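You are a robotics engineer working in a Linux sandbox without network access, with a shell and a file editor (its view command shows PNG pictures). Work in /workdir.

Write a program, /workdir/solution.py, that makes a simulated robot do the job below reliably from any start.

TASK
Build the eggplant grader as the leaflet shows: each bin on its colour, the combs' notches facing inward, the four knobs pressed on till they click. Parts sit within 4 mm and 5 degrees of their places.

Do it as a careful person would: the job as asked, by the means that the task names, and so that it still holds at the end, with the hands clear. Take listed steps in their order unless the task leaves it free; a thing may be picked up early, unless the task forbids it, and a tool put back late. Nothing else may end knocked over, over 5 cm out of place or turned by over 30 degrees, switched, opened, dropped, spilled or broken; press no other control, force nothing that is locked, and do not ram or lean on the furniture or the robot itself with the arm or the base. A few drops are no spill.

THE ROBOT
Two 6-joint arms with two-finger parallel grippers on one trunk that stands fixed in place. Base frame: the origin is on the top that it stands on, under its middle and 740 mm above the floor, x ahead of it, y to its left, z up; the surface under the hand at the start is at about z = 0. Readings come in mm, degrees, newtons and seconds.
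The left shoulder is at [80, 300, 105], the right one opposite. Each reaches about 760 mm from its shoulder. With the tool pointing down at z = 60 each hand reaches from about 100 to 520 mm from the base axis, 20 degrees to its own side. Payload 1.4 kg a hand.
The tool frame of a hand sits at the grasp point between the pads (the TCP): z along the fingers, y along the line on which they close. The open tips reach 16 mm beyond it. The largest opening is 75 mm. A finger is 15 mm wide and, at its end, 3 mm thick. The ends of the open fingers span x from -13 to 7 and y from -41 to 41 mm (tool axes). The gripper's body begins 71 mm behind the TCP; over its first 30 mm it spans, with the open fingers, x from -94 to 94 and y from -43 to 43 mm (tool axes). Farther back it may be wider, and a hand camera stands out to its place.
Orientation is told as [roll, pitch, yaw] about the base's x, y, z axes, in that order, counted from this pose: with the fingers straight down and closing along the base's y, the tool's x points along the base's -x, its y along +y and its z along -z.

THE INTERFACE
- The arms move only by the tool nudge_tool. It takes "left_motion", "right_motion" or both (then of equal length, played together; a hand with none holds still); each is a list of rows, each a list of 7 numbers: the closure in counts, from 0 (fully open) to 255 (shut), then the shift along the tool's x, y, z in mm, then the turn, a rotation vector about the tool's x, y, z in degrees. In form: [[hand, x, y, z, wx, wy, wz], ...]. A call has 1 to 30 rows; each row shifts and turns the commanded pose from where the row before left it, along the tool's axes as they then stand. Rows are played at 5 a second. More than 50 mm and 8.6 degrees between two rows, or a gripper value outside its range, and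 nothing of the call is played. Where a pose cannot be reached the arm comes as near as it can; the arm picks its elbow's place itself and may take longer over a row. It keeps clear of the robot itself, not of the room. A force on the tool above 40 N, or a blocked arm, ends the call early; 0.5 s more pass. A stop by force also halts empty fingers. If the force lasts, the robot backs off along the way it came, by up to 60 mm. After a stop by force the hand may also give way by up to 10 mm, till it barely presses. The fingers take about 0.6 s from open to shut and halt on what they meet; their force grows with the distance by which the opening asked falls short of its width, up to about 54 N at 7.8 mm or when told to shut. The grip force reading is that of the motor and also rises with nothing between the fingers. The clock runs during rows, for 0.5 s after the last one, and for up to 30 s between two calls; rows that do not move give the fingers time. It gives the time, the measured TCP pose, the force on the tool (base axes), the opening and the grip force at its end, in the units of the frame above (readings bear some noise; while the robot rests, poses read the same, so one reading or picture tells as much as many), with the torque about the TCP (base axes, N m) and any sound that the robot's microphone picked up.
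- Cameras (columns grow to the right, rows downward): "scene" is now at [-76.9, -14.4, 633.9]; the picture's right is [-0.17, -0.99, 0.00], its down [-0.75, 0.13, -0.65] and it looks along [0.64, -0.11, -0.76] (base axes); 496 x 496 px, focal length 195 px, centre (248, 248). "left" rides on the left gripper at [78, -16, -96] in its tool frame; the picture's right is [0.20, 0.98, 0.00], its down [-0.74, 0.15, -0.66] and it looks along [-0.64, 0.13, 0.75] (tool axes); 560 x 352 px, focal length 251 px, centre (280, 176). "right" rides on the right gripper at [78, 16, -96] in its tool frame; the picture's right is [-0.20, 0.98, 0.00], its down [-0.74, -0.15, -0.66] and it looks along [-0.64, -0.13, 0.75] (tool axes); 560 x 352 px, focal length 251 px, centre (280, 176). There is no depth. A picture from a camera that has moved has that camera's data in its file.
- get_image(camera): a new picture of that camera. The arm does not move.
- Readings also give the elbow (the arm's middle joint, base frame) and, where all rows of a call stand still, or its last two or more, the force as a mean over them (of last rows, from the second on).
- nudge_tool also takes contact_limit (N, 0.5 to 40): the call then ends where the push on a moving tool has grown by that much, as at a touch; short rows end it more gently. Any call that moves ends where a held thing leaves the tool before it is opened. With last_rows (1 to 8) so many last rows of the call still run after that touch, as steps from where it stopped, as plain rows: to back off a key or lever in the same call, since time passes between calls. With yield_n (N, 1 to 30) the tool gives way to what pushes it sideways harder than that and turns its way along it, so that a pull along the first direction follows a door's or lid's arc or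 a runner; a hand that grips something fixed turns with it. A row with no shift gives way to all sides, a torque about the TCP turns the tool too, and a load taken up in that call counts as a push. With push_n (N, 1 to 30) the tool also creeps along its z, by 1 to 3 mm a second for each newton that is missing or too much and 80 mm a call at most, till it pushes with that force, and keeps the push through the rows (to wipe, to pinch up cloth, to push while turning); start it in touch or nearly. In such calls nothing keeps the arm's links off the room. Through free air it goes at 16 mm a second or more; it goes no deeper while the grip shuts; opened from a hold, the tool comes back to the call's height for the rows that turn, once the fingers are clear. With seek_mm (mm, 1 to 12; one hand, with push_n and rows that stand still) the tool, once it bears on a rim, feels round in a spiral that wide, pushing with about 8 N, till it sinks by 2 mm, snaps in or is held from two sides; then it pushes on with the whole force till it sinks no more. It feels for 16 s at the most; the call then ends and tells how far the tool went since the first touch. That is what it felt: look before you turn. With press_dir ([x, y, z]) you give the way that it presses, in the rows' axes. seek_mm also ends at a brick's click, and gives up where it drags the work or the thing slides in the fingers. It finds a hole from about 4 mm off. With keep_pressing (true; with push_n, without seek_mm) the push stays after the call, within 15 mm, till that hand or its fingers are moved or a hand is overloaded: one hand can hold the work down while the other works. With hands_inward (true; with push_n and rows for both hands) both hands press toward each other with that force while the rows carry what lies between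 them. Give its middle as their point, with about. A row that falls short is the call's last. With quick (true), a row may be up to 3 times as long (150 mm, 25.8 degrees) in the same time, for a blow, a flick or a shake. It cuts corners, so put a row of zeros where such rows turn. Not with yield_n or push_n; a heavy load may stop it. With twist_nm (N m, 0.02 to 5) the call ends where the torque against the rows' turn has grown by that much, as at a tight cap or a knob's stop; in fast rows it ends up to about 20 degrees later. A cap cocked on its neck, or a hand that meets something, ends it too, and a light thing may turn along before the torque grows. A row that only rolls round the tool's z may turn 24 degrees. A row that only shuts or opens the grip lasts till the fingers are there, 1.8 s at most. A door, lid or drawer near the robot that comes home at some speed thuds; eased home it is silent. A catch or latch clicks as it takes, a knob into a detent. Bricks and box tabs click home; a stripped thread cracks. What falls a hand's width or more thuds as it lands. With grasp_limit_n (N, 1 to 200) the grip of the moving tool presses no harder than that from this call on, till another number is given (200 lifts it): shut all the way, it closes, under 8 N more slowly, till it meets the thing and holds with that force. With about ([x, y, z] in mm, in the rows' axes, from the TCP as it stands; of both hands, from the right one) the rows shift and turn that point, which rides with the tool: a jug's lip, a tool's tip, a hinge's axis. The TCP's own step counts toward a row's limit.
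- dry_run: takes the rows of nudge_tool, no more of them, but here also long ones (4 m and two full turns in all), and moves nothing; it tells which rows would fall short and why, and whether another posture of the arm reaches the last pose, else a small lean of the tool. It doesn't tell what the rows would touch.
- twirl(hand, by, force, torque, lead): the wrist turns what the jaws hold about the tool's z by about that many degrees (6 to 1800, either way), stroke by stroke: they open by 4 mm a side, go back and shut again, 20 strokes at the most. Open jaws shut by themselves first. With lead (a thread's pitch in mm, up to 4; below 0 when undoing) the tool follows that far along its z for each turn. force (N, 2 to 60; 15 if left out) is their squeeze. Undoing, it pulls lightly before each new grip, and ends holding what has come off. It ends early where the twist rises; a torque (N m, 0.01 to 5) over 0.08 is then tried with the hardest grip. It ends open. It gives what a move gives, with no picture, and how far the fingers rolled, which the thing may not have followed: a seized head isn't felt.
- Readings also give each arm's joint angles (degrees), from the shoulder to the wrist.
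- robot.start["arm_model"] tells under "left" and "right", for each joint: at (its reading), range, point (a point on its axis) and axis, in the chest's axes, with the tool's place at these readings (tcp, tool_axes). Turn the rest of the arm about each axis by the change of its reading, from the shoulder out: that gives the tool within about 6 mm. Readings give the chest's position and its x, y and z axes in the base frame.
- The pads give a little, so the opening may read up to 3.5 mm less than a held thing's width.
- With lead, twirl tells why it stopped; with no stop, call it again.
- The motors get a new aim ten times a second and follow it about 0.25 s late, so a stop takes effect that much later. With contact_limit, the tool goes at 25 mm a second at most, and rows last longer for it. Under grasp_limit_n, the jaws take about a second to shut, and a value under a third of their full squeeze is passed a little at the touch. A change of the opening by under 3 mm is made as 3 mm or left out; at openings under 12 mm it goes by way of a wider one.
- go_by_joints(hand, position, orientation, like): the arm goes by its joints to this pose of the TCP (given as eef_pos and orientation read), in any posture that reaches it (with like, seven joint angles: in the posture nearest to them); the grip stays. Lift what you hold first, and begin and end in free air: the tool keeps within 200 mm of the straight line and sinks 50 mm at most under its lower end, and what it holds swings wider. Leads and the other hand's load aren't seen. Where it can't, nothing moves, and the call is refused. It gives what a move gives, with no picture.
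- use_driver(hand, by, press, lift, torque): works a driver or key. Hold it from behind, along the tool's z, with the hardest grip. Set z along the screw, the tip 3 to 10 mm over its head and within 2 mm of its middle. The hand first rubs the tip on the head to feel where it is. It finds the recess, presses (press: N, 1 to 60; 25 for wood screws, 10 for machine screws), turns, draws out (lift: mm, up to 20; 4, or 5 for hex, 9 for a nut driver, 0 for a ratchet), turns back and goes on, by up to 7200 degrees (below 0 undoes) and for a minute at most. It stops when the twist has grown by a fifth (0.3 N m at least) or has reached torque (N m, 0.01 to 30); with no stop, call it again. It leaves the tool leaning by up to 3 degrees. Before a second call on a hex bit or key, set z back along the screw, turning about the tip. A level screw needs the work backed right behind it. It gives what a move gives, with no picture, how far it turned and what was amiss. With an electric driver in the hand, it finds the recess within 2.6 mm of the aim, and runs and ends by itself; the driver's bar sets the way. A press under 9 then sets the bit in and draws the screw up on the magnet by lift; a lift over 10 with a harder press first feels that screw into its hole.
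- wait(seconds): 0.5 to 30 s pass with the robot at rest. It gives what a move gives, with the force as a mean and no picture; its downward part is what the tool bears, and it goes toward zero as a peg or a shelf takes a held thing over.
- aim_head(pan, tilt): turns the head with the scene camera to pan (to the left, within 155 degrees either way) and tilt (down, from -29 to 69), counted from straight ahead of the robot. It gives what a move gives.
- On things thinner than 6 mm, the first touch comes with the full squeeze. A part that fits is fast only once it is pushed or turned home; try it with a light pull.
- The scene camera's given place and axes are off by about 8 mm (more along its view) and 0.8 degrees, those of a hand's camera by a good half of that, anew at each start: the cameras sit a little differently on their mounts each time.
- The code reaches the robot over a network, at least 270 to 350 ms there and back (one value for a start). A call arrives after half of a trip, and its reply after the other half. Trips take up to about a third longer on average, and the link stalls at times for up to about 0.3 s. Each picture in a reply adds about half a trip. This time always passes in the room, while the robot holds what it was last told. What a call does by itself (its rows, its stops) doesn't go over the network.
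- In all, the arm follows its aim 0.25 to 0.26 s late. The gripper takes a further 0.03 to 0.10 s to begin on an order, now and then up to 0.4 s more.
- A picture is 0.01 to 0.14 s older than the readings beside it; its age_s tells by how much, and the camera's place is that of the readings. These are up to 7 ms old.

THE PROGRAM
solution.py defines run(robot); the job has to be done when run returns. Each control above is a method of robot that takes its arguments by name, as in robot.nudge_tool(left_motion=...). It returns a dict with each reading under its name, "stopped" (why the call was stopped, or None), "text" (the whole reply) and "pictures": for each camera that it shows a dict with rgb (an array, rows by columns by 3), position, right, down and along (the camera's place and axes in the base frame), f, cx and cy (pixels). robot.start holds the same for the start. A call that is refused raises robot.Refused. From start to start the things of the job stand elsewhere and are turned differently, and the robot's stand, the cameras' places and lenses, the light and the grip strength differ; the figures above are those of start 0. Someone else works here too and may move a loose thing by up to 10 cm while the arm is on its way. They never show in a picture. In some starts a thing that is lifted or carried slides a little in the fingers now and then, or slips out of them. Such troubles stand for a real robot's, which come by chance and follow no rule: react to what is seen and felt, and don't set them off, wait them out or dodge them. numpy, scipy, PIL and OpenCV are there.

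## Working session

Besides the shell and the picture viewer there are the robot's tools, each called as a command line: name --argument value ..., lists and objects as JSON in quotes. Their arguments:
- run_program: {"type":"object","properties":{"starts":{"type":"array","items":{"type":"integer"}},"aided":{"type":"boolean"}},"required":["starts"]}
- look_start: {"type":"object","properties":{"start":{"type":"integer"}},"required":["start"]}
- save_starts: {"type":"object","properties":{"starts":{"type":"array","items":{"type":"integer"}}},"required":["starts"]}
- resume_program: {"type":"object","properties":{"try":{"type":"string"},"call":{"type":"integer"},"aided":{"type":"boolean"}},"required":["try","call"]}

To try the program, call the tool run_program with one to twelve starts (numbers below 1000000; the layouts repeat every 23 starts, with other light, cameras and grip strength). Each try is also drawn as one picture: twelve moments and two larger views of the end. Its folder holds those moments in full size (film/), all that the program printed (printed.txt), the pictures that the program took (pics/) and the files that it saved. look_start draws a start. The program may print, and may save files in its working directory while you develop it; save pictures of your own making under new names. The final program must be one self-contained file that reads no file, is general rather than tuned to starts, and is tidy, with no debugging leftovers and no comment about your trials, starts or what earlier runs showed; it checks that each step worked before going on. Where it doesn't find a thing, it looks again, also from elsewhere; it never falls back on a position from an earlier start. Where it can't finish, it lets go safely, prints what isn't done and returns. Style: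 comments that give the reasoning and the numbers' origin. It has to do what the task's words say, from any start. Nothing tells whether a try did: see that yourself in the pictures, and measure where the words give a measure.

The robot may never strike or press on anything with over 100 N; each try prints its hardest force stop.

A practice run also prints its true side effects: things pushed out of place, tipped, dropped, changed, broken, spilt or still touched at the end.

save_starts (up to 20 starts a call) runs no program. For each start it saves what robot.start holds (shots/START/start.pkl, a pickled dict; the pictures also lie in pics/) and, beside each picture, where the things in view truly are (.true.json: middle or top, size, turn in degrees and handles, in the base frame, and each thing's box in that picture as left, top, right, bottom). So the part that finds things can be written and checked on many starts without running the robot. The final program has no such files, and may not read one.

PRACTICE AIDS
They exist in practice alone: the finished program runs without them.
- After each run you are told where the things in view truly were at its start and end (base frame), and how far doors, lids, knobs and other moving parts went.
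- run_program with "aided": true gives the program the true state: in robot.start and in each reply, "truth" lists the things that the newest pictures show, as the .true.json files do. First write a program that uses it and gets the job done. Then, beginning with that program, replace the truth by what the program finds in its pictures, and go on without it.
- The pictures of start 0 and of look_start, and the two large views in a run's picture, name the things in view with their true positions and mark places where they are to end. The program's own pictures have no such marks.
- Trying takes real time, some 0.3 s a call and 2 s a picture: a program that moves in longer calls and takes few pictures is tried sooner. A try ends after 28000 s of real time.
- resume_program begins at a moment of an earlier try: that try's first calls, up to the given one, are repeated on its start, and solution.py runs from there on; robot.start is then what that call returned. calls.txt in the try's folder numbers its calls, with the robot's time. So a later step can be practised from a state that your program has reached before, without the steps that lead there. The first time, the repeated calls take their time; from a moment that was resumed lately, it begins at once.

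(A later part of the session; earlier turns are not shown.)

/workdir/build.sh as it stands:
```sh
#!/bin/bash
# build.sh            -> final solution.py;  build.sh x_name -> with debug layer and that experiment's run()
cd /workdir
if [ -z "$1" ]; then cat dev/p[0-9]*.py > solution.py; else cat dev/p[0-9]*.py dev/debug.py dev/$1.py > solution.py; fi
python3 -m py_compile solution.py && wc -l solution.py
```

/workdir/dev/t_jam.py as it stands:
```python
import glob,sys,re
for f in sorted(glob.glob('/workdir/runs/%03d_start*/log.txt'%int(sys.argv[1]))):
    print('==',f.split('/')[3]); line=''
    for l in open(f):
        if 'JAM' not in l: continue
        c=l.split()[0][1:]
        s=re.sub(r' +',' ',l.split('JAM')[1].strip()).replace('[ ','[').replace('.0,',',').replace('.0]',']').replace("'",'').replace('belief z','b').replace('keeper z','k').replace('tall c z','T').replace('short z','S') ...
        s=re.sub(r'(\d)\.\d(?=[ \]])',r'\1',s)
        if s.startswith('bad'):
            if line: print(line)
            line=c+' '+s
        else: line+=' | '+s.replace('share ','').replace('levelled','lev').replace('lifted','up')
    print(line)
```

run_program --starts '[162,1013,1015,1018,1021,1026,1029,1032]' --aided true

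```text
start 162: the program ran to its end; ended at 1597 s after 815 calls; force stops 0; side effects: none; picture: runs/056_start162/film.png
truly, at the start (base frame, mm): grader base middle [327.0, -106.0, 16.0], turned -96.0 degrees; size bin middle [245.0, -436.0, 20.0], turned -83.0 degrees; size bin middle [315.0, -338.0, 20.0], turned -88.0 degrees; size bin middle [156.0, -586.0, 20.0], turned -20.0 degrees; size bin middle [416.0, -444.0, 20.0], turned -90.0 degrees; tall comb middle [277.0, 163.0, 72.0], turned -90.0 degrees; keeper bar middle [248.0, 239.0, 7.0], turned -102.0 degrees; short comb middle [277.0, 109.0, 60.0], turned -90.0 degrees; keeper bar middle [272.0, 367.0, 7.0], turned -131.0 degrees; grading rod middle [552.0, 236.0, 18.0], turned -168.0 degrees; grading rod middle [582.0, 242.0, 18.0], turned -168.0 degrees; grading rod middle [613.0, 248.0, 18.0], turned -168.0 degrees; grading rod middle [643.0, 254.0, 18.0], turned -168.0 degrees; push knob middle [501.0, -262.0, 9.0], turned -34.0 degrees; push knob middle [625.0, -425.0, 9.0], turned 104.0 degrees; push knob middle [502.0, -119.0, 9.0], turned 154.0 degrees
truly, at the end (base frame, mm): grader base middle [327.0, -106.0, 16.0], turned -96.0 degrees; size bin middle [338.0, -15.0, 32.0], turned -96.0 degrees; size bin middle [331.0, -75.0, 32.0], turned -96.0 degrees; size bin middle [324.0, -135.0, 32.0], turned 84.0 degrees; size bin middle [317.0, -198.0, 32.0], turned 83.0 degrees; tall comb middle [341.0, 32.0, 76.0], turned -96.0 degrees; keeper bar middle [311.0, -244.0, 99.0], turned 84.0 degrees; short comb middle [312.0, -244.0, 64.0], turned -96.0 degrees; keeper bar middle [341.0, 31.0, 124.0], turned -96.0 degrees; grading rod middle [265.0, -101.0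, 97.0], turned 138.0 degrees; grading rod middle [306.0, -105.0, 97.0], turned 162.0 degrees; grading rod middle [346.0, -109.0, 97.0], turned 145.0 degrees; grading rod middle [387.0, -114.0, 97.0], turned 149.0 degrees; push knob middle [625.0, -425.0, 9.0], turned 104.0 degrees; push knob middle [502.0, -119.0, 9.0], turned 154.0 degrees; comb holder middle [277.0, 135.0, 11.0], turned -91.0 degrees
DONE ['knob', 'knob', 'knob', 'knob'] calls 815

start 1013: the program ran to its end; ended at 1421 s after 784 calls; force stops 0; side effects: none; picture: runs/056_start1013/film.png
truly, at the start (base frame, mm): grader base middle [327.0, -106.0, 16.0], turned -96.0 degrees; size bin middle [245.0, -436.0, 20.0], turned -83.0 degrees; size bin middle [315.0, -338.0, 20.0], turned -88.0 degrees; size bin middle [156.0, -586.0, 20.0], turned -20.0 degrees; size bin middle [416.0, -444.0, 20.0], turned -90.0 degrees; tall comb middle [277.0, 163.0, 72.0], turned -90.0 degrees; keeper bar middle [248.0, 239.0, 7.0], turned -102.0 degrees; short comb middle [277.0, 109.0, 60.0], turned -90.0 degrees; keeper bar middle [272.0, 367.0, 7.0], turned -131.0 degrees; grading rod middle [552.0, 236.0, 18.0], turned -168.0 degrees; grading rod middle [582.0, 242.0, 18.0], turned -168.0 degrees; grading rod middle [613.0, 248.0, 18.0], turned -168.0 degrees; grading rod middle [643.0, 254.0, 18.0], turned -168.0 degrees; push knob middle [501.0, -262.0, 9.0], turned -34.0 degrees; push knob middle [625.0, -425.0, 9.0], turned 104.0 degrees; push knob middle [502.0, -119.0, 9.0], turned 154.0 degrees
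truly, at the end (base frame, mm): grader base middle [327.0, -106.0, 16.0], turned -96.0 degrees; size bin middle [337.0, -15.0, 32.0], turned -96.0 degrees; size bin middle [332.0, -76.0, 32.0], turned -96.0 degrees; size bin middle [325.0, -136.0, 32.0], turned 84.0 degrees; size bin middle [317.0, -198.0, 32.0], turned 84.0 degrees; tall comb middle [341.0, 33.0, 76.0], turned -96.0 degrees; keeper bar middle [311.0, -244.0, 99.0], turned 84.0 degrees; short comb middle [312.0, -244.0, 64.0], turned -96.0 degrees; keeper bar middle [341.0, 33.0, 124.0], turned -96.0 degrees; grading rod middle [265.0, -100.0, 97.0], turned 20.0 degrees; grading rod middle [347.0, -107.0, 97.0], turned 145.0 degrees; grading rod middle [388.0, -112.0, 97.0], turned 148.0 degrees; grading rod middle [305.0, -104.0, 97.0], turned 142.0 degrees; push knob middle [501.0, -262.0, 9.0], turned -34.0 degrees; push knob middle [625.0, -425.0, 9.0], turned 104.0 degrees; push knob middle [502.0, -119.0, 9.0], turned 154.0 degrees
DONE ['knob', 'knob', 'knob', 'knob'] calls 784

start 1015: the program ran to its end; ended at 1677 s after 875 calls; force stops 0; side effects: none; picture: runs/056_start1015/film.png
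truly, at the start (base frame, mm): grader base middle [363.0, -64.0, 16.0], turned -89.0 degrees; size bin middle [210.0, -381.0, 20.0], turned -77.0 degrees; size bin middle [318.0, -284.0, 20.0], turned -86.0 degrees; size bin middle [272.0, -534.0, 20.0], turned 79.0 degrees; size bin middle [625.0, -414.0, 20.0], turned 130.0 degrees; tall comb middle [327.0, 214.0, 72.0], turned -87.0 degrees; keeper bar middle [247.0, 330.0, 7.0], turned -95.0 degrees; short comb middle [330.0, 160.0, 60.0], turned -87.0 degrees; keeper bar middle [402.0, 375.0, 7.0], turned -6.0 degrees; grading rod middle [507.0, 316.0, 18.0], turned 165.0 degrees; grading rod middle [537.0, 308.0, 18.0], turned 165.0 degrees; grading rod middle [567.0, 299.0, 18.0], turned 165.0 degrees; grading rod middle [596.0, 291.0, 18.0], turned 165.0 degrees; push knob middle [471.0, -329.0, 9.0], turned -174.0 degrees; push knob middle [474.0, -268.0, 9.0], turned 105.0 degrees; push knob middle [507.0, -175.0, 9.0], turned -90.0 degrees
truly, at the end (base frame, mm): grader base middle [363.0, -64.0, 16.0], turned -89.0 degrees; size bin middle [362.0, 26.0, 32.0], turned -89.0 degrees; size bin middle [364.0, -33.0, 32.0], turned -89.0 degrees; size bin middle [365.0, -94.0, 32.0], turned -89.0 degrees; size bin middle [366.0, -155.0, 32.0], turned -89.0 degrees; tall comb middle [360.0, 74.0, 76.0], turned -89.0 degrees; keeper bar middle [365.0, -202.0, 99.0], turned 91.0 degrees; short comb middle [366.0, -203.0, 64.0], turned -89.0 degrees; keeper bar middle [359.0, 73.0, 124.0], turned -89.0 degrees; grading rod middle [424.0, -64.0, 97.0], turned 18.0 degrees; grading rod middle [301.0, -67.0, 97.0], turned 0.0 degrees; grading rod middle [342.0, -65.0, 97.0], turned 5.0 degrees; grading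 rod middle [384.0, -64.0, 97.0], turned 13.0 degrees; push knob middle [471.0, -329.0, 9.0], turned -174.0 degrees; push knob middle [120.0, -66.0, 9.0], turned -5.0 degrees; comb holder middle [329.0, 187.0, 11.0], turned -88.0 degrees
DONE ['knob', 'knob', 'knob', 'knob'] calls 875

start 1018: the program ran to its end; ended at 1464 s after 781 calls; force stops 0; side effects: none; picture: runs/056_start1018/film.png
truly, at the start (base frame, mm): grader base middle [309.0, -105.0, 16.0], turned -89.0 degrees; size bin middle [254.0, -433.0, 20.0], turned -81.0 degrees; size bin middle [215.0, -327.0, 20.0], turned 79.0 degrees; size bin middle [466.0, -570.0, 20.0], turned -151.0 degrees; size bin middle [525.0, -433.0, 20.0], turned -90.0 degrees; tall comb middle [306.0, 169.0, 72.0], turned -85.0 degrees; keeper bar middle [328.0, 234.0, 7.0], turned -90.0 degrees; short comb middle [311.0, 115.0, 60.0], turned -85.0 degrees; keeper bar middle [335.0, 369.0, 7.0], turned -151.0 degrees; grading rod middle [497.0, 284.0, 18.0], turned 164.0 degrees; grading rod middle [526.0, 276.0, 18.0], turned 164.0 degrees; grading rod middle [556.0, 267.0, 18.0], turned 164.0 degrees; grading rod middle [586.0, 259.0, 18.0], turned 164.0 degrees; push knob middle [213.0, -535.0, 9.0], turned 34.0 degrees; push knob middle [493.0, -228.0, 9.0], turned -137.0 degrees; push knob middle [424.0, -353.0, 9.0], turned -126.0 degrees
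truly, at the end (base frame, mm): grader base middle [309.0, -105.0, 16.0], turned -89.0 degrees; size bin middle [307.0, -14.0, 32.0], turned -89.0 degrees; size bin middle [307.0, -73.0, 32.0], turned -89.0 degrees; size bin middle [308.0, -135.0, 32.0], turned -89.0 degrees; size bin middle [309.0, -195.0, 32.0], turned 91.0 degrees; tall comb middle [307.0, 34.0, 76.0], turned -89.0 degrees; keeper bar middle [310.0, -243.0, 99.0], turned 91.0 degrees; short comb middle [311.0, -243.0, 64.0], turned -89.0 degrees; keeper bar middle [307.0, 34.0, 124.0], turned -89.0 degrees; grading rod middle [370.0, -105.0, 97.0], turned 17.0 degrees; grading rod middle [289.0, -105.0, 97.0], turned 4.0 degrees; grading rod middle [247.0, -106.0, 97.0], turned 0.0 degrees; grading rod middle [329.0, -104.0, 97.0], turned 13.0 degrees; push knob middle [213.0, -535.0, 9.0], turned 34.0 degrees; push knob middle [493.0, -228.0, 9.0], turned -137.0 degrees; comb holder middle [308.0, 141.0, 11.0], turned -85.0 degrees
truly, parts that move: desk fan speed dial turns from 0 (shut) to 120 (open) degrees: 0 at the start, 0 to 0 on the way, 0 at the end
DONE ['knob', 'knob', 'knob', 'knob'] calls 781

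start 1021: the program ran to its end; ended at 1674 s after 852 calls; force stops 0; side effects: none; picture: runs/056_start1021/film.png
truly, at the start (base frame, mm): grader base middle [216.0, 4.0, 16.0], turned 91.0 degrees; size bin middle [266.0, -319.0, 20.0], turned -82.0 degrees; size bin middle [282.0, -214.0, 20.0], turned -87.0 degrees; size bin middle [226.0, -468.0, 20.0], turned 118.0 degrees; size bin middle [527.0, -414.0, 20.0], turned 154.0 degrees; tall comb middle [274.0, 283.0, 72.0], turned -81.0 degrees; keeper bar middle [330.0, 343.0, 7.0], turned -90.0 degrees; short comb middle [280.0, 229.0, 60.0], turned -81.0 degrees; keeper bar middle [276.0, 400.0, 7.0], turned 86.0 degrees; grading rod middle [574.0, 351.0, 18.0], turned 155.0 degrees; grading rod middle [602.0, 338.0, 18.0], turned 155.0 degrees; grading rod middle [630.0, 325.0, 18.0], turned 155.0 degrees; grading rod middle [658.0, 312.0, 18.0], turned 155.0 degrees; push knob middle [446.0, 64.0, 9.0], turned -88.0 degrees; push knob middle [383.0, 65.0, 9.0], turned 146.0 degrees; push knob middle [460.0, -264.0, 9.0], turned 173.0 degrees
truly, at the end (base frame, mm): grader base middle [216.0, 4.0, 16.0], turned 91.0 degrees; size bin middle [218.0, -87.0, 32.0], turned -90.0 degrees; size bin middle [217.0, -26.0, 32.0], turned -89.0 degrees; size bin middle [216.0, 35.0, 32.0], turned 91.0 degrees; size bin middle [215.0, 96.0, 32.0], turned -89.0 degrees; tall comb middle [217.0, -134.0, 76.0], turned 91.0 degrees; keeper bar middle [217.0, -133.0, 124.0], turned -89.0 degrees; short comb middle [213.0, 143.0, 64.0], turned 91.0 degrees; keeper bar middle [213.0, 143.0, 99.0], turned 90.0 degrees; grading rod middle [195.0, 5.0, 97.0], turned -8.0 degrees;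 grading rod middle [235.0, 6.0, 97.0], turned -7.0 degrees; grading rod middle [154.0, 5.0, 97.0], turned -3.0 degrees; grading rod middle [277.0, 7.0, 97.0], turned -15.0 degrees; push knob middle [446.0, 64.0, 9.0], turned -88.0 degrees; push knob middle [383.0, 65.0, 9.0], turned 146.0 degrees; push knob middle [460.0, -264.0, 9.0], turned 173.0 degrees
DONE ['knob', 'knob', 'knob', 'knob'] calls 852

start 1026: the program ran to its end; ended at 1470 s after 767 calls; force stops 0; side effects: none; picture: runs/056_start1026/film.png
truly, at the start (base frame, mm): grader base middle [355.0, -102.0, 16.0], turned -90.0 degrees; size bin middle [224.0, -416.0, 20.0], turned -86.0 degrees; size bin middle [290.0, -325.0, 20.0], turned -83.0 degrees; size bin middle [186.0, -545.0, 20.0], turned 49.0 degrees; size bin middle [471.0, -458.0, 20.0], turned -86.0 degrees; tall comb middle [336.0, 156.0, 72.0], turned -90.0 degrees; keeper bar middle [241.0, 224.0, 7.0], turned -85.0 degrees; short comb middle [336.0, 102.0, 60.0], turned -90.0 degrees; keeper bar middle [338.0, 334.0, 7.0], turned 89.0 degrees; grading rod middle [506.0, 224.0, 18.0], turned -177.0 degrees; grading rod middle [537.0, 225.0, 18.0], turned -177.0 degrees; grading rod middle [568.0, 227.0, 18.0], turned -177.0 degrees; grading rod middle [598.0, 228.0, 18.0], turned -177.0 degrees; push knob middle [359.0, -427.0, 9.0], turned -29.0 degrees; push knob middle [419.0, -320.0, 9.0], turned 25.0 degrees; push knob middle [458.0, -382.0, 9.0], turned -70.0 degrees
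truly, at the end (base frame, mm): grader base middle [355.0, -102.0, 16.0], turned -90.0 degrees; size bin middle [357.0, -11.0, 32.0], turned -90.0 degrees; size bin middle [355.0, -72.0, 32.0], turned -90.0 degrees; size bin middle [355.0, -132.0, 32.0], turned 91.0 degrees; size bin middle [354.0, -194.0, 32.0], turned 90.0 degrees; tall comb middle [355.0, 37.0, 76.0], turned -90.0 degrees; keeper bar middle [355.0, -241.0, 99.0], turned 90.0 degrees; short comb middle [355.0, -241.0, 64.0], turned -90.0 degrees; keeper bar middle [355.0, 37.0, 124.0], turned 90.0 degrees; grading rod middle [417.0, -104.0, 97.0], turned 155.0 degrees; grading rod middle [335.0, -103.0, 97.0], turned 148.0 degrees; grading rod middle [293.0, -103.0, 97.0], turned 144.0 degrees; grading rod middle [375.0, -103.0, 97.0], turned 151.0 degrees; push knob middle [359.0, -427.0, 9.0], turned -29.0 degrees; push knob middle [419.0, -320.0, 9.0], turned 25.0 degrees; push knob middle [458.0, -382.0, 9.0], turned -70.0 degrees
DONE ['knob', 'knob', 'knob', 'knob'] calls 767

start 1029: the program ran to its end; ended at 1637 s after 835 calls; force stops 0; side effects: none; picture: runs/056_start1029/film.png
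truly, at the start (base frame, mm): grader base middle [354.0, -98.0, 16.0], turned -89.0 degrees; size bin middle [246.0, -459.0, 20.0], turned 93.0 degrees; size bin middle [276.0, -366.0, 20.0], turned -87.0 degrees; size bin middle [308.0, -585.0, 20.0], turned 118.0 degrees; size bin middle [536.0, -448.0, 20.0], turned -92.0 degrees; tall comb middle [265.0, 160.0, 72.0], turned -91.0 degrees; keeper bar middle [316.0, 373.0, 7.0], turned -93.0 degrees; short comb middle [264.0, 106.0, 60.0], turned -91.0 degrees; keeper bar middle [259.0, 319.0, 7.0], turned -86.0 degrees; grading rod middle [543.0, 215.0, 18.0], turned -154.0 degrees; grading rod middle [571.0, 228.0, 18.0], turned -154.0 degrees; grading rod middle [599.0, 242.0, 18.0], turned -154.0 degrees; grading rod middle [627.0, 255.0, 18.0], turned -154.0 degrees; push knob middle [428.0, -414.0, 9.0], turned -121.0 degrees; push knob middle [439.0, -339.0, 9.0], turned -135.0 degrees; push knob middle [481.0, -565.0, 9.0], turned -68.0 degrees
truly, at the end (base frame, mm): grader base middle [354.0, -98.0, 16.0], turned -89.0 degrees; size bin middle [353.0, -7.0, 32.0], turned 90.0 degrees; size bin middle [355.0, -67.0, 32.0], turned -89.0 degrees; size bin middle [354.0, -128.0, 32.0], turned -89.0 degrees; size bin middle [356.0, -190.0, 32.0], turned -89.0 degrees; tall comb middle [352.0, 40.0, 76.0], turned -89.0 degrees; keeper bar middle [352.0, 40.0, 124.0], turned -89.0 degrees; short comb middle [356.0, -237.0, 64.0], turned -90.0 degrees; keeper bar middle [355.0, -237.0, 99.0], turned 90.0 degrees; grading rod middle [375.0, -99.0, 97.0], turned 33.0 degrees; grading rod middle [334.0, -99.0, 97.0], turned 30.0 degrees; grading rod middle [416.0, -98.0, 97.0], turned 36.0 degrees;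 grading rod middle [293.0, -100.0, 97.0], turned 145.0 degrees; push knob middle [428.0, -414.0, 9.0], turned -121.0 degrees; push knob middle [439.0, -339.0, 9.0], turned -135.0 degrees; push knob middle [481.0, -565.0, 9.0], turned -68.0 degrees
the rod slipped out; trying anew
DONE ['knob', 'knob', 'knob', 'knob'] calls 835

start 1032: the program ran to its end; ended at 1409 s after 776 calls; force stops 0; side effects: none; picture: runs/056_start1032/film.png
truly, at the start (base frame, mm): grader base middle [355.0, -102.0, 16.0], turned -90.0 degrees; size bin middle [286.0, -410.0, 20.0], turned -97.0 degrees; size bin middle [362.0, -321.0, 20.0], turned -88.0 degrees; size bin middle [182.0, -565.0, 20.0], turned 68.0 degrees; size bin middle [560.0, -459.0, 20.0], turned 70.0 degrees; tall comb middle [299.0, 182.0, 72.0], turned -84.0 degrees; keeper bar middle [342.0, 247.0, 7.0], turned -87.0 degrees; short comb middle [305.0, 129.0, 60.0], turned -84.0 degrees; keeper bar middle [303.0, 372.0, 7.0], turned 35.0 degrees; grading rod middle [534.0, 276.0, 18.0], turned 157.0 degrees; grading rod middle [562.0, 264.0, 18.0], turned 157.0 degrees; grading rod middle [591.0, 252.0, 18.0], turned 157.0 degrees; grading rod middle [619.0, 239.0, 18.0], turned 157.0 degrees; push knob middle [509.0, -252.0, 9.0], turned 110.0 degrees; push knob middle [446.0, -520.0, 9.0], turned -61.0 degrees; push knob middle [142.0, -204.0, 9.0], turned -145.0 degrees
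truly, at the end (base frame, mm): grader base middle [355.0, -102.0, 16.0], turned -90.0 degrees; size bin middle [356.0, -11.0, 32.0], turned -90.0 degrees; size bin middle [356.0, -71.0, 32.0], turned -90.0 degrees; size bin middle [353.0, -133.0, 32.0], turned -90.0 degrees; size bin middle [355.0, -194.0, 32.0], turned 90.0 degrees; tall comb middle [354.0, 37.0, 76.0], turned -90.0 degrees; keeper bar middle [354.0, 37.0, 124.0], turned -90.0 degrees; short comb middle [355.0, -241.0, 64.0], turned -90.0 degrees; keeper bar middle [354.0, -241.0, 99.0], turned -90.0 degrees; grading rod middle [376.0, -103.0, 97.0], turned 32.0 degrees; grading rod middle [293.0, -104.0, 97.0], turned -1.0 degrees; grading rod middle [334.0, -103.0, 97.0], turned 8.0 degrees; grading rod middle [417.0, -104.0, 97.0], turned 12.0 degrees; push knob middle [509.0, -252.0, 9.0], turned 110.0 degrees; push knob middle [446.0, -520.0, 9.0], turned -61.0 degrees; push knob middle [142.0, -204.0, 9.0], turned -145.0 degrees
DONE ['knob', 'knob', 'knob', 'knob'] calls 776
```

```bash
cd /workdir && cp old/solution_ctx15c.py solution.py && python3 dev/t_jam.py 56 | sed 's/\[k/[/g; s/False/-/g; s/True/+/g; s/sink/s/g' | cut -c1-420
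```

```text
== 056_start1013
443 bad 0 first lag 5 F 1 [T[12,141]t0,k[140,160]t2] b [23 29] | s 1 + lag 10 F 6 [T[12,141]t0,k[140,155]t1] b [23 23] | s 0 - lag 1 F 0 [T[12,141]t0,k[134,159]t3] b [18 27] | s 1 - lag -0 F -0 [T[12,141]t0,k[127,148]t2] b [11 16] | gives + [T[12,141]t0,k[127,148]t2] b [11 16] | up [T[12,141]t0,k[165,185]t2] b [48 53] | s 0 - lag 0 F 0 [T[12,141]t0,k[134,157]t3] b [17 26]
518 bad 1 s 1 + lag 7 F 2 [T[12,141]t0,k[135,155]t2] b [19 23] | s 1 - lag 1 F -0 [T[12,141]t0,k[128,150]t3] b [12 18] | gives + [T[12,141]t0,k[128,150]t3] b [12 18] | up [T[12,141]t0,k[166,189]t3] b [50. 56]
552 bad 0 first lag 5 F 1 [T[12,141]t0,k[140,161]t2] b [23 29. ] | s 1 + lag 9 F 7 [T[12,141]t0,k[140,155]t0] b [24. 22] | s 0 - lag -0 F -0 [T[12,141]t0,k[132,159]t4] b [16 26. ] | s 1 - lag 0 F 0 [T[12,141]t0,k[127,149]t3] b [10 17] | gives + [T[12,141]t0,k[127,149]t3] b [10 17]
660 bad 0 first lag 6 F 3 [[115,139]t3,S[12,116]t0] b [22 33. ] | s 1 + lag 8 F 11 [[115,130]t2,S[12,116]t0] b [22 22] | s 0 - lag -1 F 0 [[108,131]t2,S[12,116]t1] b [16 24] | s 1 - lag -1 F 0 [[103,122]t2,S[12,116]t0] b [10 15] | gives + [[103,122]t2,S[12,116]t0] b [10 15] | up [[141,160]t2,S[12,116]t0] b [48 53] | s 0 - lag -1 F -1 [[107,132]t3,S[12,116]t0] b [16. 24]
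730 bad 1 s 1 + lag 4 F 3 [[106,130]t3,S[12,116]t0] b [13 22] | s 1 - lag -0 F 0 [[103,123]t2,S[12,116]t0] b [10 16] | gives + [[103,123]t2,S[12,116]t0] b [10 16. ] | up [[141,160]t2,S[12,116]t0] b [48 53]
754 bad 0 first lag 5 F 3 [[115,139]t3,S[12,116]t0] b [21 32] | s 1 - lag -3 F -0 [[102,119]t1,S[12,116]t0] b [7 13] | gives + [[102,119]t1,S[12,116]t0] b [12 9]
== 056_start1015
466 bad 0 first lag 6 F 4 [T[12,141]t0,k[140,164]t3] b [23. 32] | s 1 + lag 4 F 3 [T[12,141]t0,k[128,155]t4] b [23 12] | s 0 + lag 7 F 4 [T[12,141]t2,k[140,167]t4] b [23. 36.] | s 0 + lag 7 F 3 [T[12,141]t2,k[140,166]t3] b [23. 34.] | s 0 + lag 7 F 3 [T[12,141]t2,k[140,166]t3] b [23. 34] | s 0 - lag 0 F 0 [T[12,141]t2,k[134,158]t3] b [17 27] | s 1 - lag -1 F -0 [T[12,141]t2,k[127,149]t2] b [10 15] | gives + [T[12,141
575 bad 1 s 1 + lag 7 F 3 [T[12,141]t0,k[136,155]t2] b [20 23] | s 1 - lag 1 F 0 [T[12,141]t0,k[128,149]t2] b [12 18] | gives + [T[12,141]t0,k[128,149]t2] b [11 18] | up [T[12,141]t0,k[165,187]t2] b [48 55]
599 bad 0 first lag 5 F 5 [T[12,141]t0,k[140,164]t3] b [22 32] | s 1 + lag 8 F 7 [T[12,141]t0,k[140,155]t2] b [23. 23] | s 0 + lag 6 F 2 [T[12,141]t1,k[140,164]t4] b [23. 32] | s 0 - lag 1 F 0 [T[12,141]t1,k[135,158]t4] b [18 26] | s 1 - lag -1 F 0 [T[12,141]t0,k[128,147]t3] b [9 16] | gives + [T[12,141]t0,k[128,147]t3] b [10 16]
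720 bad 0 first lag 4 F 4 [[114,138]t4,S[12,116]t0] b [21 30] | s 1 + lag 8 F 8 [[115,130]t3,S[12,116]t1] b [21 22] | s 0 + lag 6 F 4 [[115,141]t4,S[12,116]t0] b [22 33] | s 0 - lag 0 F -0 [[110,134]t3,S[12,116]t1] b [17 27] | s 1 - lag -0 F -0 [[103,124]t2,S[12,116]t0] b [10 16] | gives + [[103,124]t2,S[12,116]t0] b [10 16] | up [[141,160]t2,S[12,116]t0] b [48. 52] | s 0 - lag 2 F 0 [[111,137]t4,S[12,116]t0] b [18 2
805 bad 1 s 1 + lag 3 F 0 [[105,131]t3,S[12,116]t0] b [13 22] | s 1 - lag 1 F -0 [[104,127]t3,S[12,116]t0] b [12 19] | gives + [[104,127]t3,S[12,116]t0] b [12 19] | up [[142,161]t2,S[12,116]t0] b [49 53]
831 bad 0 first lag 0 F -0 [[109,134]t4,S[12,116]t0] b [17. 26] | s 1 + lag 6 F 3 [[110,130]t3,S[12,116]t0] b [18 22] | s 1 + lag 7 F 3 [[111,130]t3,S[12,116]t0] b [19. 23] | s 1 - lag 1 F 0 [[105,125]t2,S[12,116]t1] b [12 18] | gives + [[105,125]t2,S[12,116]t1] b [12 18]
== 056_start1018
456 bad 0 first lag 5 F 0 [T[12,141]t1,k[140,162]t3] b [23 29] | s 1 + lag 10 F 4 [T[12,141]t1,k[140,155]t3] b [23 23. ] | s 0 - lag -2 F -0 [T[12,141]t1,k[131,158]t4] b [14 24] | s 1 - lag -1 F 0 [T[12,141]t1,k[127,149]t3] b [9 16] | gives + [T[12,141]t1,k[127,149]t3] b [9 15] | up [T[12,141]t1,k[162,186]t3] b [45 51] | s 0 - lag 1 F -1 [T[12,141]t1,k[135,158]t3] b [18 26]
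521 bad 1 s 1 + lag 6 F 3 [T[12,141]t1,k[135,155]t2] b [18 23] | s 1 - lag 0 F 0 [T[12,141]t0,k[128,150]t3] b [11 18. ] | gives + [T[12,141]t0,k[128,150]t3] b [11 17] | up [T[12,141]t0,k[164,187]t3] b [47 53]
553 bad 0 first lag 6 F 2 [T[12,141]t0,k[140,164]t4] b [22 33. ] | s 1 - lag -3 F 0 [T[12,141]t0,k[127,145]t3] b [7 13] | gives + [T[12,141]t0,k[127,145]t3] b [11 13. ]
635 bad 0 first lag 6 F 4 [[115,141]t3,S[12,116]t0] b [22 33] | s 1 + lag 8 F 11 [[115,130]t1,S[12,116]t1] b [21 22] | s 0 - lag -0 F -0 [[108,132]t3,S[12,116]t1] b [16 25] | s 1 - lag -1 F 0 [[102,122]t2,S[12,116]t0] b [10. 15.] | gives + [[102,122]t2,S[12,116]t0] b [9 15] | up [[139,158]t1,S[12,116]t0] b [47. 51] | s 0 - lag -0 F 0 [[108,133]t3,S[12,116]t0] b [16 26]
695 bad 1 s 1 + lag 4 F 4 [[105,130]t3,S[12,116]t0] b [14. 22] | s 1 - lag -1 F 0 [[101,122]t2,S[12,116]t0] b [10 15] | gives + [[101,122]t2,S[12,116]t0] b [10 15] | up [[139,160]t2,S[12,116]t0] b [48 53]
721 bad 0 first lag 7 F 5 [[115,142]t4,S[12,116]t0] b [22 35] | s 1 + lag 8 F 13 [[115,130]t0,S[12,116]t1] b [22 22] | s 0 + lag 5 F 5 [[115,140]t3,S[12,116]t0] b [23. 31] | s 0 - lag 0 F 0 [[109,134]t3,S[12,116]t0] b [17 26] | s 1 - lag -2 F -0 [[101,121]t2,S[12,116]t0] b [9 14] | gives + [[101,121]t2,S[12,116]t0] b [8 14]
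== 056_start1021
525 bad 0 first lag 4 F 4 [S[12,116]t0,k[115,138]t3] b [21 30] | s 1 + lag 8 F 12 [S[12,116]t0,k[115,130]t0] b [23 23. ] | s 0 - lag -2 F -0 [S[12,116]t0,k[105,130]t3] b [14 24. ] | s 1 - lag -2 F 0 [S[12,116]t0,k[100,122]t3] b [8. 14] | gives + [S[12,116]t0,k[100,122]t3] b [8. 14] | up [S[12,116]t0,k[137,158]t3] b [45 50] | s 0 - lag 0 F 0 [S[12,116]t0,k[108,133]t3] b [17 26]
591 bad 1 s 1 - lag -1 F 0 [S[12,116]t0,k[101,123]t2] b [9 16] | gives + [S[12,116]t0,k[101,123]t2] b [9 16] | up [S[12,116]t0,k[138,159]t2] b [46 52]
610 bad 0 first lag 6 F 4 [S[12,116]t0,k[115,140]t3] b [22 33] | s 1 + lag 8 F 13 [S[12,116]t0,k[115,129]t0] b [23. 22] | s 0 - lag -1 F 0 [S[12,116]t1,k[107,132]t3] b [15 24] | s 1 + lag 3 F 3 [S[12,116]t0,k[104,130]t3] b [12 22] | s 1 - lag -1 F -0 [S[12,116]t0,k[101,123]t2] b [9 16] | gives + [S[12,116]t0,k[101,123]t2] b [9 16]
715 bad 0 first lag 5 F 2 [T[12,141]t0,k[140,162]t4] b [23 29] | s 1 + lag 10 F 10 [T[12,141]t0,k[140,156]t4] b [23 23] | s 0 - lag 1 F -0 [T[12,141]t0,k[135,158]t3] b [18 26] | s 1 - lag 0 F -0 [T[12,141]t0,k[128,149]t2] b [12. 17] | gives + [T[12,141]t0,k[128,149]t2] b [11 17] | up [T[12,141]t0,k[167,188]t2] b [49 55] | s 0 - lag -0 F -0 [T[12,141]t0,k[133,157]t3] b [16 25]
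787 bad 1 s 1 + lag 6 F 5 [T[12,141]t0,k[133,155]t2] b [16 23] | s 1 - lag 0 F -0 [T[12,141]t0,k[128,149]t2] b [12 17] | gives + [T[12,141]t0,k[128,149]t2] b [11 17] | up [T[12,141]t0,k[166,187]t2] b [50. 55]
809 bad 0 first lag 6 F 5 [T[12,141]t0,k[140,164]t3] b [23 33. ] | s 1 + lag 1 F 6 [T[12,141]t1,k[126,155]t4] b [23 10] | s 0 - lag -0 F 1 [T[12,141]t1,k[133,157]t4] b [17 25] | s 1 - lag -1 F -0 [T[12,141]t1,k[125,147]t3] b [9 15] | gives + [T[12,141]t1,k[125,147]t3] b [9 15]
== 056_start1026
434 bad 0 first lag 0 F 0 [T[12,141]t3,k[134,159]t4] b [17 26] | s 1 - lag -0 F -1 [T[12,141]t3,k[127,148]t3] b [9 16] | gives + [T[12,141]t3,k[127,148]t3] b [9 16] | up [T[12,141]t2,k[164,187]t4] b [47 55] | s 0 - lag 0 F 0 [T[12,141]t2,k[134,158]t3] b [17 25]
466 bad 1 s 1 + lag 5 F 0 [T[12,141]t1,k[131,155]t3] b [14 23] | s 1 - lag -0 F -1 [T[12,141]t1,k[128,147]t2] b [10 16] | gives + [T[12,141]t1,k[128,147]t2] b [11 16] | up [T[12,141]t1,k[166,184]t2] b [48 52]
494 bad 0 first lag 6 F 2 [T[12,141]t0,k[140,164]t3] b [23 32] | s 1 + lag 9 F 5 [T[12,141]t0,k[140,155]t0] b [23 24. ] | s 0 + lag 7 F 3 [T[12,141]t1,k[140,166]t3] b [23. 35] | s 0 - lag -0 F 0 [T[12,141]t1,k[133,157]t3] b [16 25] | s 1 - lag -1 F -0 [T[12,141]t0,k[126,147]t2] b [9 15] | gives + [T[12,141]t0,k[126,147]t2] b [9. 16]
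605 bad 0 first lag 5 F 2 [[115,137]t2,S[12,116]t0] b [21 31] | s 1 + lag 8 F 10 [[115,130]t1,S[12,116]t1] b [22 22] | s 0 - lag 0 F 0 [[109,134]t3,S[12,116]t1] b [17 27] | s 1 - lag -1 F -0 [[101,123]t2,S[12,116]t1] b [9 15] | gives + [[101,123]t2,S[12,116]t1] b [9 15] | up [[138,160]t2,S[12,116]t1] b [47. 52] | s 0 - lag -0 F -0 [[109,133]t3,S[12,116]t1] b [16 25]
684 bad 1 s 1 + lag 4 F 2 [[107,130]t3,S[12,116]t0] b [13 23] | s 1 - lag -0 F -0 [[103,123]t2,S[12,116]t0] b [10 15] | gives + [[103,123]t2,S[12,116]t0] b [10. 16] | up [[139,158]t2,S[12,116]t0] b [45 52]
714 bad 0 first lag 6 F 3 [[115,139]t3,S[12,116]t0] b [22 33. ] | s 1 + lag -0 F 4 [[96,131]t6,S[12,116]t0] b [23 4] | s 0 - lag 0 F 0 [[110,132]t2,S[12,116]t0] b [17 26] | s 1 - lag -1 F -1 [[103,122]t2,S[12,116]t0] b [10. 15] | gives + [[103,122]t2,S[12,116]t0] b [9 15]
== 056_start1029
456 bad 0 first lag 4 F 1 [T[12,141]t0,k[140,160]t2] b [23 29] | s 1 + lag 9 F 6 [T[12,141]t0,k[140,155]t3] b [23 23] | s 0 + lag 4 F 1 [T[12,141]t0,k[140,161]t2] b [23. 29] | s 0 - lag 1 F 0 [T[12,141]t0,k[136,159]t3] b [18 27] | s 1 - lag 2 F -0 [T[12,141]t0,k[130,149]t2] b [13 18] | gives + [T[12,141]t0,k[130,149]t2] b [13 18] | up [T[12,141]t0,k[169,187]t2] b [51 56] | s 0 - lag -1 F 0 [T[12,141]t0,k[133,156]t2] 
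531 bad 1 s 1 - lag -1 F -0 [T[12,141]t0,k[127,147]t2] b [9 15] | gives + [T[12,141]t0,k[127,147]t2] b [9. 15] | up [T[12,141]t0,k[164,184]t2] b [46. 52]
549 bad 0 first lag 4 F 1 [T[12,141]t0,k[140,161]t2] b [23 29] | s 1 + lag 8 F 6 [T[12,141]t0,k[140,155]t2] b [23. 22] | s 0 + lag 4 F 2 [T[12,141]t0,k[140,161]t2] b [23. 29] | s 0 - lag 1 F -0 [T[12,141]t0,k[136,159]t3] b [18 27] | s 1 - lag 1 F -1 [T[12,141]t0,k[131,150]t1] b [13 18] | gives + [T[12,141]t0,k[131,150]t1] b [13 18]
667 bad 0 first lag 6 F 4 [S[12,116]t0,k[115,140]t3] b [23 32] | s 1 + lag 8 F 13 [S[12,116]t0,k[115,130]t0] b [23 23] | s 0 + lag 8 F 4 [S[12,116]t0,k[115,142]t4] b [23. 36] | s 0 - lag 1 F 0 [S[12,116]t0,k[110,135]t3] b [18. 27] | s 1 - lag -1 F -2 [S[12,116]t0,k[101,122]t2] b [9 15] | gives + [S[12,116]t0,k[101,122]t2] b [9 15] | up [S[12,116]t0,k[139,160]t2] b [47 52] | s 0 - lag 1 F -1 [S[12,116]t0,k[110,134]t3]
747 bad 1 s 1 + lag 4 F 1 [S[12,116]t0,k[106,130]t3] b [13 23. ] | s 1 - lag -1 F -0 [S[12,116]t0,k[102,123]t2] b [10. 15] | gives + [S[12,116]t0,k[102,123]t2] b [10. 15] | up [S[12,116]t0,k[139,159]t2] b [47 52]
771 bad 0 first lag 7 F 5 [S[12,116]t0,k[115,141]t3] b [22 34] | s 1 + lag 8 F 9 [S[12,116]t1,k[115,130]t1] b [23. 22] | s 0 + lag 7 F 4 [S[12,116]t0,k[115,141]t3] b [23. 34] | s 0 - lag 0 F -0 [S[12,116]t0,k[109,133]t3] b [17 26] | s 1 - lag -0 F -0 [S[12,116]t0,k[102,124]t2] b [10 16] | gives + [S[12,116]t0,k[102,123]t2] b [10 16]
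== 056_start1032
439 bad 0 first lag 0 F 1 [T[12,141]t3,k[134,158]t4] b [17 26] | s 1 - lag 1 F -1 [T[12,141]t3,k[129,150]t3] b [12 18] | gives + [T[12,141]t3,k[129,150]t3] b [12 16] | up [T[12,141]t3,k[168,188]t3] b [51 55. ] | s 0 - lag 0 F 0 [T[12,141]t2,k[134,158]t3] b [17 26]
482 bad 1 s 1 + lag 7 F 3 [T[12,141]t1,k[137,155]t2] b [20 23] | s 1 - lag -0 F -0 [T[12,141]t0,k[127,148]t2] b [10 16] | gives + [T[12,141]t0,k[127,148]t2] b [10 16] | up [T[12,141]t0,k[164,185]t2] b [47 53]
505 bad 0 first lag 7 F 3 [T[12,141]t0,k[140,166]t3] b [23 33] | s 1 + lag 9 F 7 [T[12,141]t0,k[139,155]t1] b [23 22] | s 0 + lag 8 F 4 [T[12,141]t1,k[140,167]t4] b [23. 36] | s 0 + lag 7 F 3 [T[12,141]t1,k[140,166]t3] b [23. 34] | s 0 - lag 0 F 0 [T[12,141]t1,k[134,158]t3] b [17 26] | s 1 - lag -0 F -0 [T[12,141]t0,k[127,148]t3] b [10. 16] | gives + [T[12,141]t0,k[127,148]t3] b [10. 16]
623 bad 0 first lag 6 F 4 [S[12,116]t0,k[115,140]t3] b [22 33] | s 1 + lag 8 F 11 [S[12,116]t0,k[115,130]t2] b [22 22] | s 0 - lag -0 F -0 [S[12,116]t1,k[109,132]t2] b [16 25] | s 1 + lag 4 F 3 [S[12,116]t1,k[107,130]t2] b [15 23. ] | s 1 - lag -0 F -0 [S[12,116]t0,k[103,123]t2] b [10 16] | gives + [S[12,116]t0,k[103,123]t2] b [10 16] | up [S[12,116]t0,k[142,160]t1] b [49. 53.] | s 0 - lag 0 F -0 [S[12,116]t0,k[110,1
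691 bad 1 s 1 + lag 8 F 3 [S[12,116]t0,k[113,130]t1] b [22 23] | s 0 - lag 0 F 1 [S[12,116]t0,k[108,133]t3] b [17 26] | s 1 - lag 1 F -1 [S[12,116]t0,k[104,124]t2] b [12 17] | gives + [S[12,116]t0,k[104,124]t2] b [11 18] | up [S[12,116]t0,k[142,162]t2] b [49 56]
724 bad 0 first lag 8 F 3 [S[12,116]t0,k[115,143]t4] b [23 36. ] | s 1 + lag 8 F 11 [S[12,116]t0,k[115,130]t1] b [22 22] | s 0 - lag -0 F 0 [S[12,116]t0,k[108,133]t3] b [16. 25] | s 1 - lag -3 F -0 [S[12,116]t0,k[100,120]t2] b [8 13] | gives + [S[12,116]t0,k[100,120]t2] b [8. 13]
== 056_start162
472 bad 0 first lag 1 F 0 [T[12,141]t0,k[135,157]t2] b [18 26] | s 1 - lag 0 F -0 [T[12,141]t0,k[128,149]t2] b [11 17] | gives + [T[12,141]t0,k[128,148]t2] b [10 17] | up [T[12,141]t0,k[165,187]t2] b [48 55] | s 0 - lag 0 F -0 [T[12,141]t0,k[134,157]t3] b [17 26. ]
522 bad 1 s 1 + lag 6 F 4 [T[12,141]t0,k[135,155]t2] b [17 23. ] | s 1 - lag 0 F 0 [T[12,141]t0,k[129,149]t2] b [11 17] | gives + [T[12,141]t0,k[129,149]t2] b [11 17] | up [T[12,141]t0,k[163,189]t3] b [45 56]
565 bad 0 first lag 6 F 2 [T[12,141]t0,k[140,165]t3] b [23. 33] | s 1 + lag 8 F 7 [T[12,141]t2,k[141,155]t1] b [24. 23] | s 0 - lag -0 F 0 [T[12,141]t2,k[131,157]t4] b [15 25] | s 1 - lag -2 F -0 [T[12,141]t2,k[125,147]t4] b [8 15] | gives + [T[12,141]t2,k[125,147]t4] b [8 15]
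663 bad 0 first lag 3 F 1 [[115,135]t1,S[12,116]t0] b [23 27] | s 1 + lag 9 F 10 [[115,130]t1,S[12,116]t0] b [23 23. ] | s 0 - lag -0 F 1 [[108,132]t3,S[12,116]t0] b [16 25] | s 1 - lag -0 F -0 [[103,124]t2,S[12,116]t0] b [11 16] | gives + [[103,124]t2,S[12,116]t0] b [11. 16] | up [[141,162]t2,S[12,116]t0] b [48 54] | s 0 - lag -0 F 0 [[109,133]t3,S[12,116]t0] b [16 26. ]
734 bad 1 s 1 + lag 5 F 3 [[107,130]t3,S[12,116]t0] b [15 23. ] | s 1 - lag -0 F 0 [[102,123]t2,S[12,116]t0] b [10 16] | gives + [[102,123]t2,S[12,116]t0] b [10 16. ] | up [[140,160]t2,S[12,116]t0] b [48 53]
758 bad 0 first lag 3 F 2 [[115,133]t1,S[12,116]t0] b [22 27] | s 1 + lag 9 F 9 [[115,130]t0,S[12,116]t0] b [22 23] | s 0 - lag 2 F -0 [[112,134]t3,S[12,116]t0] b [19 27] | s 1 - lag 0 F -0 [[104,124]t3,S[12,116]t0] b [11 17] | gives + [[104,124]t3,S[12,116]t0] b [11 17]
```

```bash
cd /workdir && ./build.sh && cp solution.py old/solution_ctx17.py && mkdir -p old/dev_ctx17 && cp dev/p[0-9]*.py old/dev_ctx17/ && grep -n -i "truth\|open(\|pickle\|debug\|TODO\|start [0-9]\|run [0-9]" solution.py; python3 -m pyflakes solution.py 2>/dev/null | head; awk 'length>130' solution.py | wc -l
```

```text
3090 solution.py
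1
```

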